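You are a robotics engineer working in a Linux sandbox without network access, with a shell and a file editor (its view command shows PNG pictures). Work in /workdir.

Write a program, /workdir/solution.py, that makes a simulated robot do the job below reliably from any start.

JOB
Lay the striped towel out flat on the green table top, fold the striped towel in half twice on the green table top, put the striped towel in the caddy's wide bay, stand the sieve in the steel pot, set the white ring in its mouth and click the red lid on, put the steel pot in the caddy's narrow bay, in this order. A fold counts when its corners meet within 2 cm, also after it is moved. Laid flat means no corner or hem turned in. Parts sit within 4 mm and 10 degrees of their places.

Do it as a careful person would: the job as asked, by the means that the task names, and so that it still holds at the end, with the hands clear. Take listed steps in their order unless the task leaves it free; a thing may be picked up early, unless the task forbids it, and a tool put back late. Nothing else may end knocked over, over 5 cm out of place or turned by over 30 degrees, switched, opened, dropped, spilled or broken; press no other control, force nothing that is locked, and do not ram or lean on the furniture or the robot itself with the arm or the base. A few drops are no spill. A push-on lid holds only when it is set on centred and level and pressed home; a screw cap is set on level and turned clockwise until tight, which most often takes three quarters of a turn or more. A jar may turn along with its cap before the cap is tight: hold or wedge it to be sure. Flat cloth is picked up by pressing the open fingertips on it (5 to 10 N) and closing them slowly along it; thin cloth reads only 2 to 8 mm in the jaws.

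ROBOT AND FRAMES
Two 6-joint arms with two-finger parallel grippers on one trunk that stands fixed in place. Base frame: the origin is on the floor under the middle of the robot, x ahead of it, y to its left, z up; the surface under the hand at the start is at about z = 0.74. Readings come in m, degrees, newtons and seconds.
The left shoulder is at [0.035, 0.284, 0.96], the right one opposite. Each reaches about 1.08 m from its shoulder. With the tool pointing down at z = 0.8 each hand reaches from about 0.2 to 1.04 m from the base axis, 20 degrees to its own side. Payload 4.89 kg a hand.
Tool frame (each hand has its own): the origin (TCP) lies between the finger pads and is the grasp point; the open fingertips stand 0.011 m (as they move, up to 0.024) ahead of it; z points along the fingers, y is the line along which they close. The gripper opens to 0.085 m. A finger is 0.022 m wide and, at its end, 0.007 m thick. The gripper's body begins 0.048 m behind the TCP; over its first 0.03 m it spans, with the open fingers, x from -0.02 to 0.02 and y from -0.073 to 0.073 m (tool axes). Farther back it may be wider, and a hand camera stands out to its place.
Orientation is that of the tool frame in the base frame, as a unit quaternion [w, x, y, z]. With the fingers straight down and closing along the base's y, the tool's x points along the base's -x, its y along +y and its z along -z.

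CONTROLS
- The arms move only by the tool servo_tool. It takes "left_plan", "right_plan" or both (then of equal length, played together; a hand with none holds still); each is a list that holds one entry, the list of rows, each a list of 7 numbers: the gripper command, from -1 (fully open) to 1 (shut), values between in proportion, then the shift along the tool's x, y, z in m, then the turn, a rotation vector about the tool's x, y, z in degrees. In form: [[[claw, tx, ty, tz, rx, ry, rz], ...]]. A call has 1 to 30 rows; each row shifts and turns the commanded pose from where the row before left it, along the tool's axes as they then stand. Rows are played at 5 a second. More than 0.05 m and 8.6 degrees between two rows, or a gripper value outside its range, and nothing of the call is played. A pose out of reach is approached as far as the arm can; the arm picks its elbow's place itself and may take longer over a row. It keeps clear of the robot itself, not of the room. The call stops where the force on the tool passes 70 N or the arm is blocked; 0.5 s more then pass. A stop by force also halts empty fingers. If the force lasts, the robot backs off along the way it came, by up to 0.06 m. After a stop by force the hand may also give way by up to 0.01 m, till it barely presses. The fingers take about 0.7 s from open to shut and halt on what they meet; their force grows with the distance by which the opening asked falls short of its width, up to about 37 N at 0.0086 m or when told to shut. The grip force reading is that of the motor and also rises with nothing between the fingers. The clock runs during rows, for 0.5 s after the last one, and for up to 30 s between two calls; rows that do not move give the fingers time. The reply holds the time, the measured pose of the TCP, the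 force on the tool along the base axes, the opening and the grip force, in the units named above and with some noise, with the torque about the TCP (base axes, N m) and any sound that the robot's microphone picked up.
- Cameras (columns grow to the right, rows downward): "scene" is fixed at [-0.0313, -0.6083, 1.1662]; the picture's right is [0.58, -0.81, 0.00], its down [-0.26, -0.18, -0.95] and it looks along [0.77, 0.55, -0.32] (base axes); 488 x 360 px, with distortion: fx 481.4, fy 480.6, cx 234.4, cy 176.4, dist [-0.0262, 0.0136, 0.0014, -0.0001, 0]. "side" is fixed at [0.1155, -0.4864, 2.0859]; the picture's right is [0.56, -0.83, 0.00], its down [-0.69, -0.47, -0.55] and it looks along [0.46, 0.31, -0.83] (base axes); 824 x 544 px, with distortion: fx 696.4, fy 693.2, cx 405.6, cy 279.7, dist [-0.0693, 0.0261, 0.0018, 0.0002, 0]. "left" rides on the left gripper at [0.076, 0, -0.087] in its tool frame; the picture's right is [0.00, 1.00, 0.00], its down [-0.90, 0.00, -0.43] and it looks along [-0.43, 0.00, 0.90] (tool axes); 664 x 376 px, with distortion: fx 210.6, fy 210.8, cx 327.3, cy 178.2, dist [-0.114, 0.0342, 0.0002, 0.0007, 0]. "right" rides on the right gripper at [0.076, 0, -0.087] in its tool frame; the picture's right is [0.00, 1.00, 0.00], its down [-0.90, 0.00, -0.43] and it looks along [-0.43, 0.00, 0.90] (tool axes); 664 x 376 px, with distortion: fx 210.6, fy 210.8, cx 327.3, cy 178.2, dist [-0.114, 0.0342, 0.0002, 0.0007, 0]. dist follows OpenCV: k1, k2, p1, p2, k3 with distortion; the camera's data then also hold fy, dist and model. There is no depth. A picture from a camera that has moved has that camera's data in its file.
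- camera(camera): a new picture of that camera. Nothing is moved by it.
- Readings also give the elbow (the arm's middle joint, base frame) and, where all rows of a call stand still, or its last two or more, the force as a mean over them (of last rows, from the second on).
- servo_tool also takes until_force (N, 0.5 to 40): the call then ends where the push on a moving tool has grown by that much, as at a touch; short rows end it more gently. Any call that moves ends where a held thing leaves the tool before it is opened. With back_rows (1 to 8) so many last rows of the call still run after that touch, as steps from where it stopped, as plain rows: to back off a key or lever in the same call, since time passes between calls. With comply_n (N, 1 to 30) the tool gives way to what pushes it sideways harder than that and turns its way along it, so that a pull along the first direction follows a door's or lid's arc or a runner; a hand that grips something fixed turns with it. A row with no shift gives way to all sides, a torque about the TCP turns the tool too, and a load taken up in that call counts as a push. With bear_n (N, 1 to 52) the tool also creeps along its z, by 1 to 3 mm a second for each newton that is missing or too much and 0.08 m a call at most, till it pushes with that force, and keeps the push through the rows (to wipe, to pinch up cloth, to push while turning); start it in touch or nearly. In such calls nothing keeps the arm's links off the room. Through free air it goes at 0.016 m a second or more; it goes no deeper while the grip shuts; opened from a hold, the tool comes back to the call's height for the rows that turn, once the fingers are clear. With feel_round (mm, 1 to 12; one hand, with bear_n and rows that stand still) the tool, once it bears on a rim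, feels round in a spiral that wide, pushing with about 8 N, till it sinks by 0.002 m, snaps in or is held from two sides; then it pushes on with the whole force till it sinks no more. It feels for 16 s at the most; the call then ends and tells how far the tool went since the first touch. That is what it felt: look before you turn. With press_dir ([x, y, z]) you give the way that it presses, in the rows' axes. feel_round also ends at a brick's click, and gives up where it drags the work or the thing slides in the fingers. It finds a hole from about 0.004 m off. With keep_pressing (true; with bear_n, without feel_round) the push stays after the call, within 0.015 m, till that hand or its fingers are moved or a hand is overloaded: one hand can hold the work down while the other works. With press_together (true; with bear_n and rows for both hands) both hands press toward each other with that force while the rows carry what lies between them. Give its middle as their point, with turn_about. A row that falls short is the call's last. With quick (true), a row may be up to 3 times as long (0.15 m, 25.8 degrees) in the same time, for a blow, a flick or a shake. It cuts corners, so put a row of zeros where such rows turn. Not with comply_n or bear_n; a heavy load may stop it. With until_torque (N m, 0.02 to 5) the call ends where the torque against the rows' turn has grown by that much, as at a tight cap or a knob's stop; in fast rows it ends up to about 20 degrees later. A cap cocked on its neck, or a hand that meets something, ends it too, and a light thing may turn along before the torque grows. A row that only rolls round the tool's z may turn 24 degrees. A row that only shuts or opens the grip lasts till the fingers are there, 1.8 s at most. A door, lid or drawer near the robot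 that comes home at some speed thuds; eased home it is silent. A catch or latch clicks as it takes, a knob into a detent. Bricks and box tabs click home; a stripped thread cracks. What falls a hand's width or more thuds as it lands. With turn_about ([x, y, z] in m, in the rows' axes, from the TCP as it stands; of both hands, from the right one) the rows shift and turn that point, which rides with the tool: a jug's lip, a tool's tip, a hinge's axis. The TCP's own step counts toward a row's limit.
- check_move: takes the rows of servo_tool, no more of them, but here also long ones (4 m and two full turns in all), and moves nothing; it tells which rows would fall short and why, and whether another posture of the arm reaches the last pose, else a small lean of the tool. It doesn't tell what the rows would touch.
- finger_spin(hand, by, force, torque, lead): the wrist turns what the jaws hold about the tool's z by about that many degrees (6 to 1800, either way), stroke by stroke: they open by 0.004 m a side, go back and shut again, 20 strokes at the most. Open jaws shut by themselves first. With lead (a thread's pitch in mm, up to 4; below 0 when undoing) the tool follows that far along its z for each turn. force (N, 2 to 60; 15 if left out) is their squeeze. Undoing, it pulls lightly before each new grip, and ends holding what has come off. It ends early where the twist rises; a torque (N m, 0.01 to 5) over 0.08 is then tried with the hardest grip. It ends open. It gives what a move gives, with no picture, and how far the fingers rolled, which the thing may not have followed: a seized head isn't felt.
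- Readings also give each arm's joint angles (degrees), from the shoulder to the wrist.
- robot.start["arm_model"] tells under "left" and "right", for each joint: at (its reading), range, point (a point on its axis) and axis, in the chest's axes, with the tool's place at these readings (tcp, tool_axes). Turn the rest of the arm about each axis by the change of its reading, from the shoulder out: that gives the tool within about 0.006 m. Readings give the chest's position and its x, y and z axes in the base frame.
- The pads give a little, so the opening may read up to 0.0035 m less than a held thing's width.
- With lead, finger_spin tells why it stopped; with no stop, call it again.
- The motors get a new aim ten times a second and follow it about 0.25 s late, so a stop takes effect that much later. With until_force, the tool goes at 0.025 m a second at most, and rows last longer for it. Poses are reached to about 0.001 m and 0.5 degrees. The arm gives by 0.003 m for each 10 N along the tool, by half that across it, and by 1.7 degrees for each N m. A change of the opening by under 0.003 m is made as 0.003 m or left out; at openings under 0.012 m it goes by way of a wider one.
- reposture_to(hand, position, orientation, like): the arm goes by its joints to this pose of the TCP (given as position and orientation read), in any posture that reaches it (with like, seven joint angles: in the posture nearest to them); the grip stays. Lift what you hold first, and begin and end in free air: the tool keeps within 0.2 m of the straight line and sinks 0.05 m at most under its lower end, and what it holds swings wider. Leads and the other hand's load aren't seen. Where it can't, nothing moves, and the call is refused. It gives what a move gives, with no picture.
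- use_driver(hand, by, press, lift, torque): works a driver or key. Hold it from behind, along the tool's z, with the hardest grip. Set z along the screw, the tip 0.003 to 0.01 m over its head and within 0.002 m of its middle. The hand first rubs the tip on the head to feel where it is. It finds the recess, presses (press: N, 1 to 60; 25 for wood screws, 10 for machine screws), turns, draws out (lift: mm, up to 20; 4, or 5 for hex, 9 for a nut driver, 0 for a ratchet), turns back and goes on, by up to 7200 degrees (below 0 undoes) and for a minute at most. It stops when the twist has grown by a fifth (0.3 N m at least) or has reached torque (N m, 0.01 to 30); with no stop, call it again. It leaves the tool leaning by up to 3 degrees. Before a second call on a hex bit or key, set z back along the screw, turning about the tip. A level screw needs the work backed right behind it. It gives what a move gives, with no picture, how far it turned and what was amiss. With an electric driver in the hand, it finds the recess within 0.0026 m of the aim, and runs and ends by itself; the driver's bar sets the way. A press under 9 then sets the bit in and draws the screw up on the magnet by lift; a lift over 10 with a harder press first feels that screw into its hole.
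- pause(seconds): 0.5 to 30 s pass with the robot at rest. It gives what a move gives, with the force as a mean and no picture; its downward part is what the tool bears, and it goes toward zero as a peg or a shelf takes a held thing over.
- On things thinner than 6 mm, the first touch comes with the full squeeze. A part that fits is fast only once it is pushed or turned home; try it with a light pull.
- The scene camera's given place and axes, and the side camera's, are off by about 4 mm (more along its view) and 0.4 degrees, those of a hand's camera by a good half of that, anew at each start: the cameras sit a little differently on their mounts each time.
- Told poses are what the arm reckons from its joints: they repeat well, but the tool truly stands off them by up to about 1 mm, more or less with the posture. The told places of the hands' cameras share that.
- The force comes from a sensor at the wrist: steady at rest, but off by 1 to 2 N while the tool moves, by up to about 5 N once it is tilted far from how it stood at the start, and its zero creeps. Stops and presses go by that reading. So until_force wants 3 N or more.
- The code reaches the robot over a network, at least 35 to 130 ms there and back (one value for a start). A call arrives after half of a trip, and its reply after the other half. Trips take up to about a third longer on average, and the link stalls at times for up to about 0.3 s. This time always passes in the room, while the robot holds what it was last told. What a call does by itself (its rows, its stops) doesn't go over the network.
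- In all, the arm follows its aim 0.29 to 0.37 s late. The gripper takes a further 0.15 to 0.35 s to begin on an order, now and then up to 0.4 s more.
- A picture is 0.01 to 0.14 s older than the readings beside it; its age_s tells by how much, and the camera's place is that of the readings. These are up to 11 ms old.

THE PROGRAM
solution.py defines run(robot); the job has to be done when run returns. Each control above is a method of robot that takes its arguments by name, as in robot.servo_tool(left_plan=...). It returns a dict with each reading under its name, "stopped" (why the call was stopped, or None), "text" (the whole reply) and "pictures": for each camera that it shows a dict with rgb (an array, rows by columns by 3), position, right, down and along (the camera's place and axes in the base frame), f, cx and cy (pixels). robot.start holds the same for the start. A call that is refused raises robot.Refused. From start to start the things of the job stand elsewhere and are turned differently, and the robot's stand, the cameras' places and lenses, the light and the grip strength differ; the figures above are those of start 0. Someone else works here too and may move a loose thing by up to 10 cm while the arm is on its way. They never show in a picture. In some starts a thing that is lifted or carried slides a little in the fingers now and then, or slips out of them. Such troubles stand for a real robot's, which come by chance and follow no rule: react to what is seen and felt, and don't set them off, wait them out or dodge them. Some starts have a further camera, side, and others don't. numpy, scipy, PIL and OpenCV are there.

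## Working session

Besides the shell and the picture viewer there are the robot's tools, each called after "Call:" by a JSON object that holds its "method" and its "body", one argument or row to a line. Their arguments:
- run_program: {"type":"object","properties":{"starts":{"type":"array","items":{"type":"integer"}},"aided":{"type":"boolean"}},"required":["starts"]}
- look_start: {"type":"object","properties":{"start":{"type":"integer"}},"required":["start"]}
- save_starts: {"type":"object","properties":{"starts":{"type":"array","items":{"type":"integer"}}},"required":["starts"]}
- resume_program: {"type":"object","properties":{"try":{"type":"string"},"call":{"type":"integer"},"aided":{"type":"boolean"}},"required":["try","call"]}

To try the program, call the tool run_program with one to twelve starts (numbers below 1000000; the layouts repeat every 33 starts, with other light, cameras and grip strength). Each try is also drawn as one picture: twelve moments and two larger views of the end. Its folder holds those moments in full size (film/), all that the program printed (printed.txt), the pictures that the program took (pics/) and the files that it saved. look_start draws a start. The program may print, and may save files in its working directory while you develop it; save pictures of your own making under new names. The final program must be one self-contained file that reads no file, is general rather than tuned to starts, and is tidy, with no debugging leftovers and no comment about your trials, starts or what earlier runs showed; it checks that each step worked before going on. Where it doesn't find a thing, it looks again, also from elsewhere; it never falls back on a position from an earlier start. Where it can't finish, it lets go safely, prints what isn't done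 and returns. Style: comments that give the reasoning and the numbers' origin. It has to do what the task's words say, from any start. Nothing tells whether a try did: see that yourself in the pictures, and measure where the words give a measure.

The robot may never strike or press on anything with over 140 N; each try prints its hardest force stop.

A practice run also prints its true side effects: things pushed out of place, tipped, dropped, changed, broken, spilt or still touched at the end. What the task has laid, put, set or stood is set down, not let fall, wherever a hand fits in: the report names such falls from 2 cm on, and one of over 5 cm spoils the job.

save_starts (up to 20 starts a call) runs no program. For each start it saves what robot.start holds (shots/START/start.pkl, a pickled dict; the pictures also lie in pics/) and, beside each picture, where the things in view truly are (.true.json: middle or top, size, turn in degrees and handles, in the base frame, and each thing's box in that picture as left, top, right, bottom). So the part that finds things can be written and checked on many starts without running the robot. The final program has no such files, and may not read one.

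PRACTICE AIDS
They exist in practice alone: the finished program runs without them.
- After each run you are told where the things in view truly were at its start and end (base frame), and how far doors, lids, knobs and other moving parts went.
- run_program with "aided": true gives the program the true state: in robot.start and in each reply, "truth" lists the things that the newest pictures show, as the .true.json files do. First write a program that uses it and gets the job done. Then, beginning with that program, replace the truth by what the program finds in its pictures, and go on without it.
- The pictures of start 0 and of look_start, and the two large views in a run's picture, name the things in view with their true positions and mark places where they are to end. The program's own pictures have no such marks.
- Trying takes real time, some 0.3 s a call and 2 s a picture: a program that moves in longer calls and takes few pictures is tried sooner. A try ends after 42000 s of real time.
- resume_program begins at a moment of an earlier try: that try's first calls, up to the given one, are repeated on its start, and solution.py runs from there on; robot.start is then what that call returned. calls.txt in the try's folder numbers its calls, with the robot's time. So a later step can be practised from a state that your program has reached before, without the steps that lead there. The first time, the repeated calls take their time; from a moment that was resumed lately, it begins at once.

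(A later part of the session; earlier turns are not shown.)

```bash
cd /workdir; ls -R runs/003_start0 | head -60; grep -E '^\[|own_c' runs/003_start0/printed.txt | cut -c1-220; cat runs/003_start0/calls.txt | cut -c1-200
```

```text
runs/003_start0:
calls.txt
film
film.png
pics
printed.txt
solution.py

runs/003_start0/film:
00_0s.png
01_0s.png
02_6s.png
03_6s.png
04_15s.png
05_15s.png
06_19s.png
07_19s.png
08_26s.png
09_26s.png
10_26s.png
11_26s.png

runs/003_start0/pics:
000_left.json
000_left.png
000_right.json
000_right.png
000_scene.json
000_scene.png
000_side.json
000_side.png
002_left.json
002_left.png
005_left.json
005_left.png
009_scene.json
009_scene.png
010_side.json
010_side.png
011_left.json
011_left.png
013_right.json
013_right.png
016_right.json
016_right.png
[{'name': 'striped towel', 'centre': [0.906, 0.158, 0.758], 'corners': [[0.919, 0.059, 0.741], [1.054, 0.181, 0.747], [0.811, 0.218, 0.741], [0.771, 0.143, 0.773]], 'top_z': 0.797, 'own_corners': [[0.771, 0.143, 0.773], 
[1] t=3.3 real 6.1 rows 9 left p=[0.8598, 0.161, 0.9515] F=[-0.1, -0.3, -0.9] w=0.0851  []
[2] cam left real 1.3
     {'own_corners': [[0.771, 0.143, 0.773], [0.868, 0.166, 0.741], [1.013, 0.236, 0.741], [0.919, 0.059, 0.741]], 'lies_open': 0.25, 'top_z': 0.797}
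[3] t=6.3 real 10.0 rows 7 left p=[0.7902, 0.1444, 0.7635] F=[-0.5, -0.2, -0.2] w=0.0851  []
[4] cam left real 1.8
     {'own_corners': [[0.771, 0.142, 0.774], [0.868, 0.166, 0.741], [1.013, 0.236, 0.741], [0.919, 0.059, 0.741]], 'lies_open': 0.25, 'top_z': 0.797}
[5] t=15.4 real 67.2 rows 5 left p=[0.7906, 0.1447, 0.7657] F=[-0.8, -0.4, 4.1] w=0.003  []
[6] t=19.3 real 40.0 rows 15 left p=[0.6978, 0.1535, 1.2971] F=[0.0, -0.4, -1.0] w=0.003  []
[7] cam scene real 1.4
     {'own_corners': [[0.679, 0.152, 1.318], [0.709, 0.109, 1.148], [0.76, 0.126, 0.897], [0.715, 0.155, 0.947]], 'lies_open': 0.08, 'top_z': 1.323}
[8] cam side real 2.3
     {'own_corners': [[0.679, 0.152, 1.318], [0.701, 0.11, 1.148], [0.773, 0.131, 0.897], [0.709, 0.157, 0.947]], 'lies_open': 0.08, 'top_z': 1.323}
[9] cam left real 2.2
     {'own_corners': [[0.679, 0.152, 1.318], [0.702, 0.109, 1.149], [0.778, 0.145, 0.898], [0.704, 0.162, 0.947]], 'lies_open': 0.08, 'top_z': 1.323}
[10] t=23.4 real 34.8 rows 16 right p=[0.6004, -0.1995, 1.0] F=[1.8, -2.6, 0.2] w=0.0851  []
[11] cam right real 1.7
     {'own_corners': [[0.679, 0.152, 1.318], [0.708, 0.111, 1.148], [0.756, 0.136, 0.896], [0.7, 0.165, 0.947]], 'lies_open': 0.08, 'top_z': 1.323}
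[12] cam right real 1.7
     {'own_corners': [[0.679, 0.152, 1.318], [0.708, 0.111, 1.148], [0.755, 0.136, 0.896], [0.701, 0.165, 0.947]], 'lies_open': 0.08, 'top_z': 1.323}
1 3.3 s servo_tool
2 3.4 s camera
3 6.3 s servo_tool
4 6.4 s camera
5 15.4 s servo_tool
6 19.3 s servo_tool
7 19.4 s camera
8 19.4 s camera
9 19.6 s camera
10 23.4 s servo_tool
11 23.5 s camera
12 26.1 s pause
13 26.2 s camera
```

View /workdir/runs/003_start0/film.png

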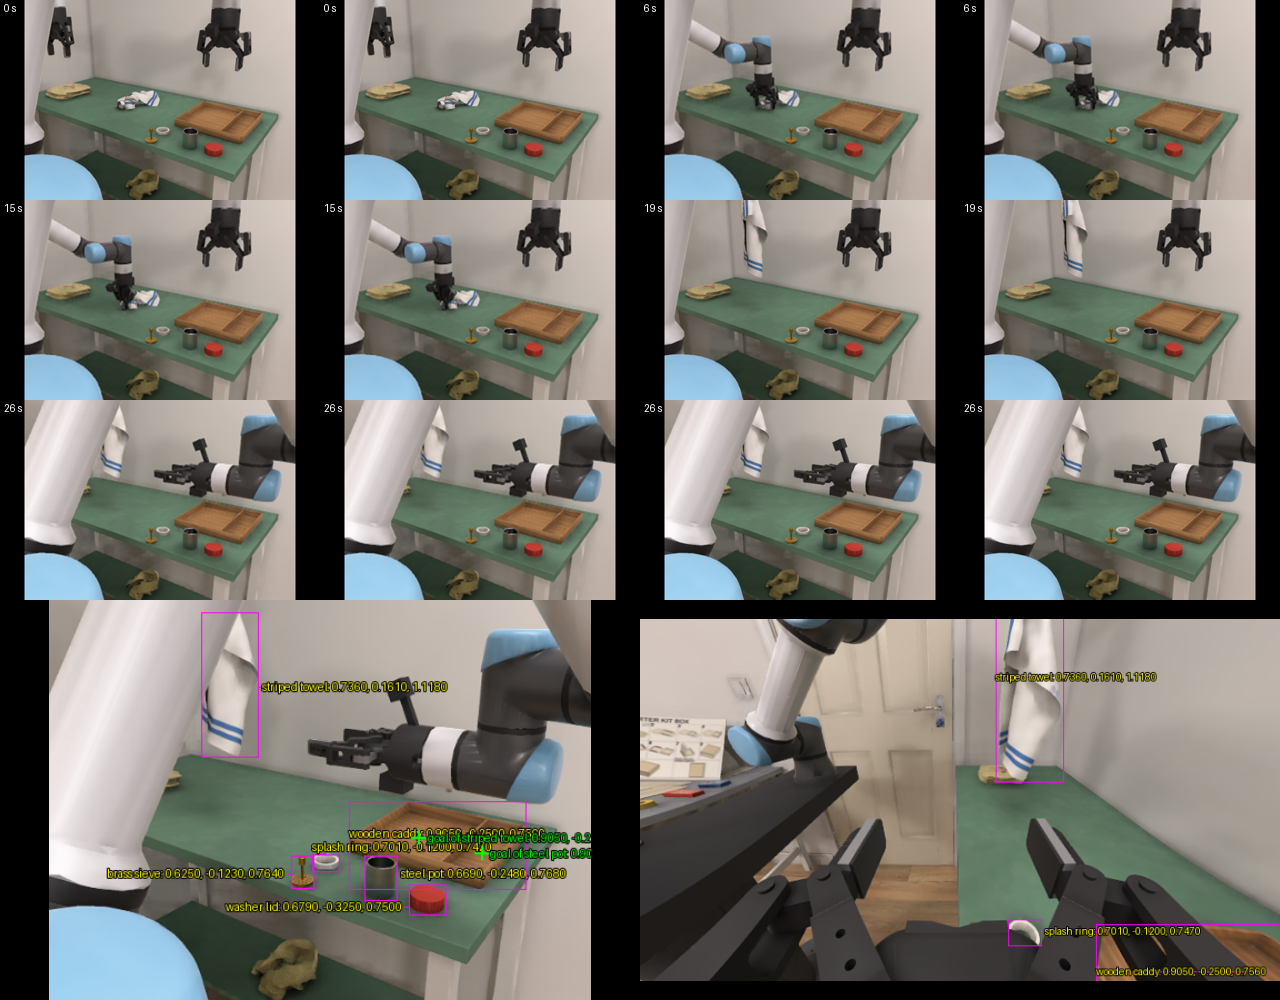

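```bash
cd /workdir; cat > dev/mont.py <<'E'
import sys,cv2,numpy as np,glob,os
# usage: mont.py out cols scale files...
out,cols,sc=sys.argv[1],int(sys.argv[2]),float(sys.argv[3]); fs=sys.argv[4:]
ims=[cv2.imread(f) for f in fs]
W=int(max(i.shape[1] for i in ims[:1])*sc); H=int(max(i.shape[0] for i in ims[:1])*sc)
t=[]
for f,i in zip(fs,ims):
    k=min(W/i.shape[1],H/i.shape[0]); j=cv2.resize(i,None,fx=k,fy=k,interpolation=cv2.INTER_CUBIC if k>1 else cv2.INTER_AREA)[:H,:W]
    c=np.zeros((H,W,3),np.uint8); c[:j.shape[0],:j.shape[1]]=j
    lab=(f.split('/')[1] if f.startswith('runs') and len(set(x.split('/')[1] for x in fs))>1 else '')+' '+os.path.basename(f)[:-4]
    cv2.putText(c,lab,(3,14),0,0.45,(0,0,0),3); cv2.putText(c,lab,(3,14),0,0.45,(0,255,255),1); t.append(c)
while len(t)%cols: t.append(np.zeros((H,W,3),np.uint8))
cv2.imwrite(out,np.vstack([np.hstack(t[i:i+cols]) for i in range(0,len(t),cols)]))
E
P=runs/003_start0/pics; python3 dev/mont.py dev/m.png 2 1.3 $P/002_left.png $P/005_left.png $P/011_left.png $P/016_right.png
```

```text
(no output)
```

View /workdir/dev/m.png

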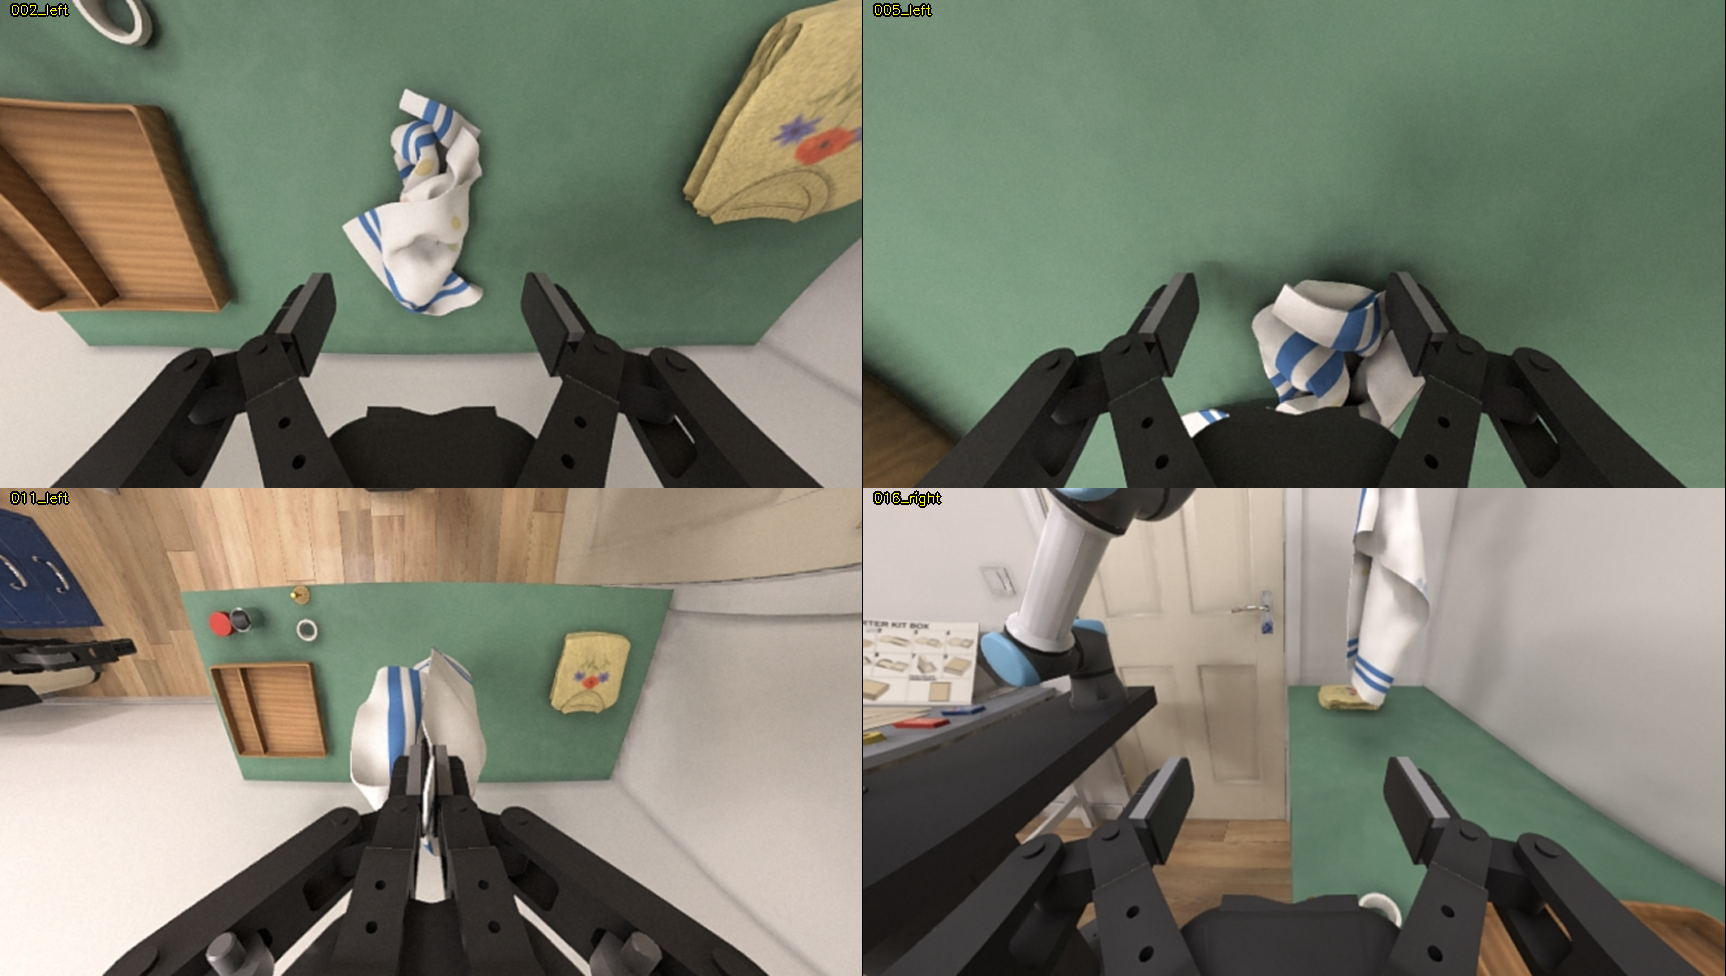

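```bash
cd /workdir; cat > dev/base1.py <<'E'
import time, pickle
import numpy as np, cv2
from scipy.spatial.transform import Rotation as Rot
np.set_printoptions(precision=4, suppress=True, linewidth=160)
HANDS=('left','right')
DOWN = np.diag([-1., 1., -1.])
UP=np.array([0,0,1.])
TZ=0.74
def unit(v): v=np.asarray(v,float); return v/np.linalg.norm(v)
def rotv(axis, deg): return Rot.from_rotvec(unit(axis)*np.radians(deg)).as_matrix()
def head(deg): return np.array([np.cos(np.radians(deg)),np.sin(np.radians(deg))])
def ang(v): return np.degrees(np.arctan2(v[1],v[0]))
def wrap(a,p=360): return (a+p/2)%p-p/2
def down(yaw=0., lean=0., toward=None):
    h=np.radians(yaw if toward is None else toward)
    return rotv([np.sin(h),-np.cos(h),0],lean)@rotv([0,0,1],yaw)@DOWN
def frame(z,x):
    z=unit(z); x=np.array(x,float); x=unit(x-z*(x@z)); return np.c_[x,np.cross(z,x),z]
def P3(xy,z): return np.array([xy[0],xy[1],z],float)
def tip(w):
    s=w/2/0.057-0.11; return 0.024-0.057*(1-np.sqrt(1-s*s))
BASE={'left':np.array([0.06,0.42,0.96]),'right':np.array([0.06,-0.42,0.96])}
def stretch(h,p,R):
    W=np.asarray(p)-0.242*R[:,2]-BASE[h]; r=np.hypot(W[0],W[1]); s=1 if h=='left' else -1
    a=np.arctan2(W[1],W[0])+s*np.arcsin(min(1,0.127/r)); u=np.array([np.cos(a),np.sin(a),0]); n=np.array([-u[1],u[0],0])
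    ax=unit(np.cross(R[:,2],n)); W1=W-0.1*ax
    return np.hypot(W1@u,W1[2])
def radial(h,p): return ang(np.asarray(p)[:2]-BASE[h][:2])
def lean_for(h,p,yaw,toward=None,mx=80,lim=0.795):
    for l in range(0,mx+1,2):
        if stretch(h,p,down(yaw,l,toward))<lim: return l
    return None
def claw(w): return float(np.clip(1-2*w/0.085,-1,1))
def project(c,P):
    d=np.asarray(P,float)-c['position']; z=d@c['along']; z=np.where(z>1e-3,z,np.nan)
    x=d@c['right']/z; y=d@c['down']/z; k1,k2,p1,p2,k3=c['dist']; r2=x*x+y*y; k=1+r2*(k1+r2*(k2+r2*k3))
    return np.stack([c['cx']+c['f']*(x*k+2*p1*x*y+p2*(r2+2*x*x)),c['cy']+c['fy']*(y*k+p1*(r2+2*y*y)+2*p2*x*y)],-1)
def rays(c,uv):
    K=np.array([[c['f'],0,c['cx']],[0,c['fy'],c['cy']],[0,0,1]])
    n=cv2.undistortPointsIter(np.asarray(uv,float).reshape(-1,1,2),K,np.asarray(c['dist'],float),None,None,(3,30,1e-7)).reshape(-1,2)
    return n[:,:1]*c['right']+n[:,1:]*c['down']+c['along']
def topview(c,z,x0,x1,y0,y1,res=0.001):
    X,Y=np.meshgrid(np.arange(x0,x1,res),np.arange(y0,y1,res),indexing='ij')
    uv=np.nan_to_num(project(c,np.stack([X,Y,np.full_like(X,z)],-1)),nan=-9).astype(np.float32)
    return cv2.remap(c['rgb'],uv[...,0],uv[...,1],cv2.INTER_CUBIC)
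class Bot:
    def __init__(s, robot):
        s.r=robot; s.last=robot.start; s.n=0
        s.grip={h:(claw(s.last[h+'_gripper_width']) if s.last[h+'_gripper_force']<10 else 1.) for h in HANDS}
        s.cmd={h:s.pose(h) for h in HANDS}; s.truth=robot.start.get('truth')
    def pose(s,h):
        q=s.last[h+'_orientation']; return np.array(s.last[h+'_position']), Rot.from_quat([*q[1:],q[0]]).as_matrix()
    def force(s,h): return np.array(s.last.get(h+'_mean force',s.last[h+'_ft_force']))
    def go(s,step=0.045,turn=8.3,**kw):
        """left=[(p,R,width,minrows),...], right=[...]; legs of both hands are played in step"""
        ways={h:kw.pop(h) for h in HANDS if h in kw}
        if kw.get('quick'): step*=2.2; turn*=2.2
        rows={h:[] for h in ways}; cur={h:s.cmd[h] for h in ways}
        for i in range(max(map(len,ways.values()))):
            legs={}; n=1
            for h,way in ways.items():
                w=list(way[i] if i<len(way) else ())+[None]*4; p,R=cur[h]
                P=p if w[0] is None else np.array(w[0],float); Q=R if w[1] is None else w[1]
                rv=Rot.from_matrix(R.T@Q).as_rotvec()
                n=max(n,w[3] or 1,int(np.ceil(max(np.linalg.norm(P-p)/step,np.degrees(np.linalg.norm(rv))/turn)-1e-6)))
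                legs[h]=(P,Q,rv,s.grip[h] if w[2] is None else claw(w[2]))
            for h,(P,Q,rv,g) in legs.items():
                p,R=cur[h]; dR=Rot.from_rotvec(rv/n).as_matrix(); g0=s.grip[h]
                for k in range(n):
                    rows[h].append([float(g0+(g-g0)*(k+1)/n),*map(float,R.T@(P-p)/n),*map(float,np.degrees(rv/n))]); R=R@dR
                cur[h]=(P,Q); s.grip[h]=g
        n=len(next(iter(rows.values())))
        for i in range(0,n,30):
            t=time.time(); t0=s.last['time_s']
            s.last=s.r.servo_tool(**{h+'_plan':[v[i:i+30]] for h,v in rows.items()},**kw); s.n+=1
            print(f"[{s.n}] t={s.last['time_s']} dt={s.last['time_s']-t0:.1f} real {time.time()-t:.0f} rows {min(30,n-i)}",*[f"{h[0]} p={s.last[h+'_position']} e={np.round(1000*(s.pose(h)[0]-cur[h][0]),1)} F={s.last[h+'_ft_force']} w={s.last[h+'_gripper_width']}" for h in rows],s.last['stopped'] or '',kw or '')
            extra=[l for l in s.last['text'].split('\n') if not l.startswith(('left_','right_','chest','time_s')) and 'joints allow' not in l]
            if extra: print('     ',extra)
            if s.last['stopped']: break
        for h in ways:
            m=s.pose(h)
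            off=np.linalg.norm(m[0]-cur[h][0])>0.005 or Rot.from_matrix(m[1].T@cur[h][1]).magnitude()>0.04
            s.cmd[h]=m if (s.last['stopped'] or off or 'bear_n' in kw) else cur[h]
        return s.last
    def pause(s,t):
        s.last=s.r.pause(seconds=t); s.n+=1; print(f'[{s.n}] pause',*[f"{h[0]} p={s.last[h+'_position']} F={s.force(h)} w={s.last[h+'_gripper_width']}" for h in HANDS])
    def cam(s,c):
        r=s.r.camera(camera=c); s.n+=1; print(f'[{s.n}] cam',c)
        s.last=r if 'left_position' in r else s.last
        if r.get('truth'): s.truth=r['truth']
        for x in r.get('truth',[]):
            if 'towel' in x['name']: print('    ',{k:x[k] for k in('own_corners','lies_open','top_z') if k in x}); s.corners=np.array(x['own_corners']); s.centre=np.array(x['centre'])
        return r['pictures'][c]
def savetop(name,c,z=0.742,marks=()):
    im=topview(c,z,0.56,1.16,-0.15,0.6)[:,:,::-1].copy()
    for m in marks: cv2.circle(im,(int((m[1]+0.15)*1000),int((m[0]-0.56)*1000)),5,(0,0,255),1)
    cv2.imwrite(name+'.png',im)
def pinch_pose(h,xy,close_dir,w,z=TZ):
    """pose with the fingertips at xy, closing along close_dir"""
    rad=radial(h,xy); yaw=rad+wrap(ang(close_dir)-90-rad,180)
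    l=lean_for(h,P3(xy,z+0.06),yaw,mx=30); l=30 if l is None else l
    R=down(yaw,l)
    return P3(xy,z+0.011*np.sin(np.radians(l)))-tip(w)*R[:,2],R
def held_pose(h,p,yaw):
    l=lean_for(h,p,yaw,radial(h,p)); return np.array(p,float),down(yaw,80 if l is None else l,radial(h,p))
def yaw_of(R): return ang(R[:2,1])-90
E
cat > dev/e2.py <<'E'
def pinch(b,h,xy,cd,w=0.04,first=()):
    p,R=pinch_pose(h,xy,cd,w)
    b.go(**{h:[*first,(p+0.06*UP,R,w),(p+0.004*UP,R,w,3)]})
    b.go(**{h:[(None,None,w,2)]},bear_n=7)
    b.go(**{h:[(b.cmd[h][0]+[0,0,0.0002],None,0,5),(b.cmd[h][0]+[0,0,0.0004],None,0,2)]},bear_n=7)
    return yaw_of(R)
def run(robot):
    b=Bot(robot)
    T={t['name']:t for t in robot.start['truth']}
    dy=T["caddy's narrow bay"]['top'][1]+0.34; dx=T["caddy's narrow bay"]['top'][0]-0.905
    b.go(left=[([0.84,0.22+dy,1.03],DOWN)],right=[([0.66,-0.2,1.0],down(30))],quick=True)
    c=b.cam('left'); savetop('t0',c,marks=b.corners)
    k=np.argmin(b.corners[:,0]); P=b.corners[k,:2]+0.015*unit(b.centre[:2]-b.corners[k,:2])
    yaw=pinch(b,'left',P,[0,1],0.05)
    x=0.76+dx
    b.go(left=[held_pose('left',P3(P,0.9),0),held_pose('left',[x,0.06+dy,1.2],0),(None,None,None,2),held_pose('left',[x,0.12+dy,1.08],0),held_pose('left',[x,0.43+dy,0.80],0)],
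         right=[(),(),(),(),held_pose('right',[0.74,0.0+dy,0.98],30)])
    c=b.cam('right'); savetop('t1',c,marks=b.corners)
    k2=np.argmax(np.linalg.norm(b.corners-b.pose('left')[0],axis=1)); C=b.corners[k2,:2]; out=unit(C-b.centre[:2])
    yr=pinch(b,'right',C-0.02*out,[-out[1],out[0]],0.04)
    d=np.linalg.norm(b.cmd['left'][0]-b.cmd['right'][0]); print('dist',d)
    b.go(left=[held_pose('left',[x,0.40+dy,1.0],0)],right=[held_pose('right',[x,0.40+dy-min(d,0.42)+0.02,1.0],yr)])
    b.cam('scene')
    b.pause(0.5)
    for i in range(4):
        b.go(left=[(b.cmd['left'][0]+[0,0.015,0],None)]); b.pause(0.5)
        if b.force('left')[1]-b.force('right')[1]<-5: break
    b.cam('scene')
    yl=b.cmd['left'][0][1]-0.01; yr_=b.cmd['right'][0][1]
    def two(x,z): return held_pose('left',[x,yl,z],0),held_pose('right',[x,yr_,z],yr)
    W=[two(0.66+dx,1.0),two(0.70+dx,0.92),two(0.86+dx,0.79),two(0.90+dx,0.775)]
    b.go(left=[w[0] for w in W],right=[w[1] for w in W])
    b.go(left=[(None,None,0.05)],right=[(None,None,0.05)])
    b.go(left=[(b.cmd['left'][0]+0.08*UP,None),([0.84,0.22+dy,1.03],DOWN,0.085)],right=[(b.cmd['right'][0]+0.08*UP,None),([0.66,-0.2,1.0],down(30),0.085)],quick=True)
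    c=b.cam('left'); savetop('t2',c,marks=b.corners)
E
cat dev/base1.py dev/e2.py > solution.py; python3 - <<'E'
import sys; sys.path.insert(0,'dev')
from base1 import *
print(stretch('left',[0.6983,0.1535,1.2967],DOWN), stretch('left',[0.84,0.22,1.03],DOWN),stretch('left',[0.5253, 0.1959, 1.0238],DOWN),np.sqrt(.425**2+.392**2+2*.425*.392*np.cos(np.radians(104.2))))
for h,p in [('left',[0.76,0.06,1.2]),('right',[0.9,0.0,0.78]),('right',[0.95,0.1,0.78]),('right',[0.76,0.1,1.0])]: print(h,p,lean_for(h,p,0,radial(h,p)))
E
```

```text
0.8192835739991163 0.7619606680230775 0.5039746332255692 0.5025460964182121
left [0.76, 0.06, 1.2] 8
right [0.9, 0.0, 0.78] 10
right [0.95, 0.1, 0.78] 40
right [0.76, 0.1, 1.0] 4
```

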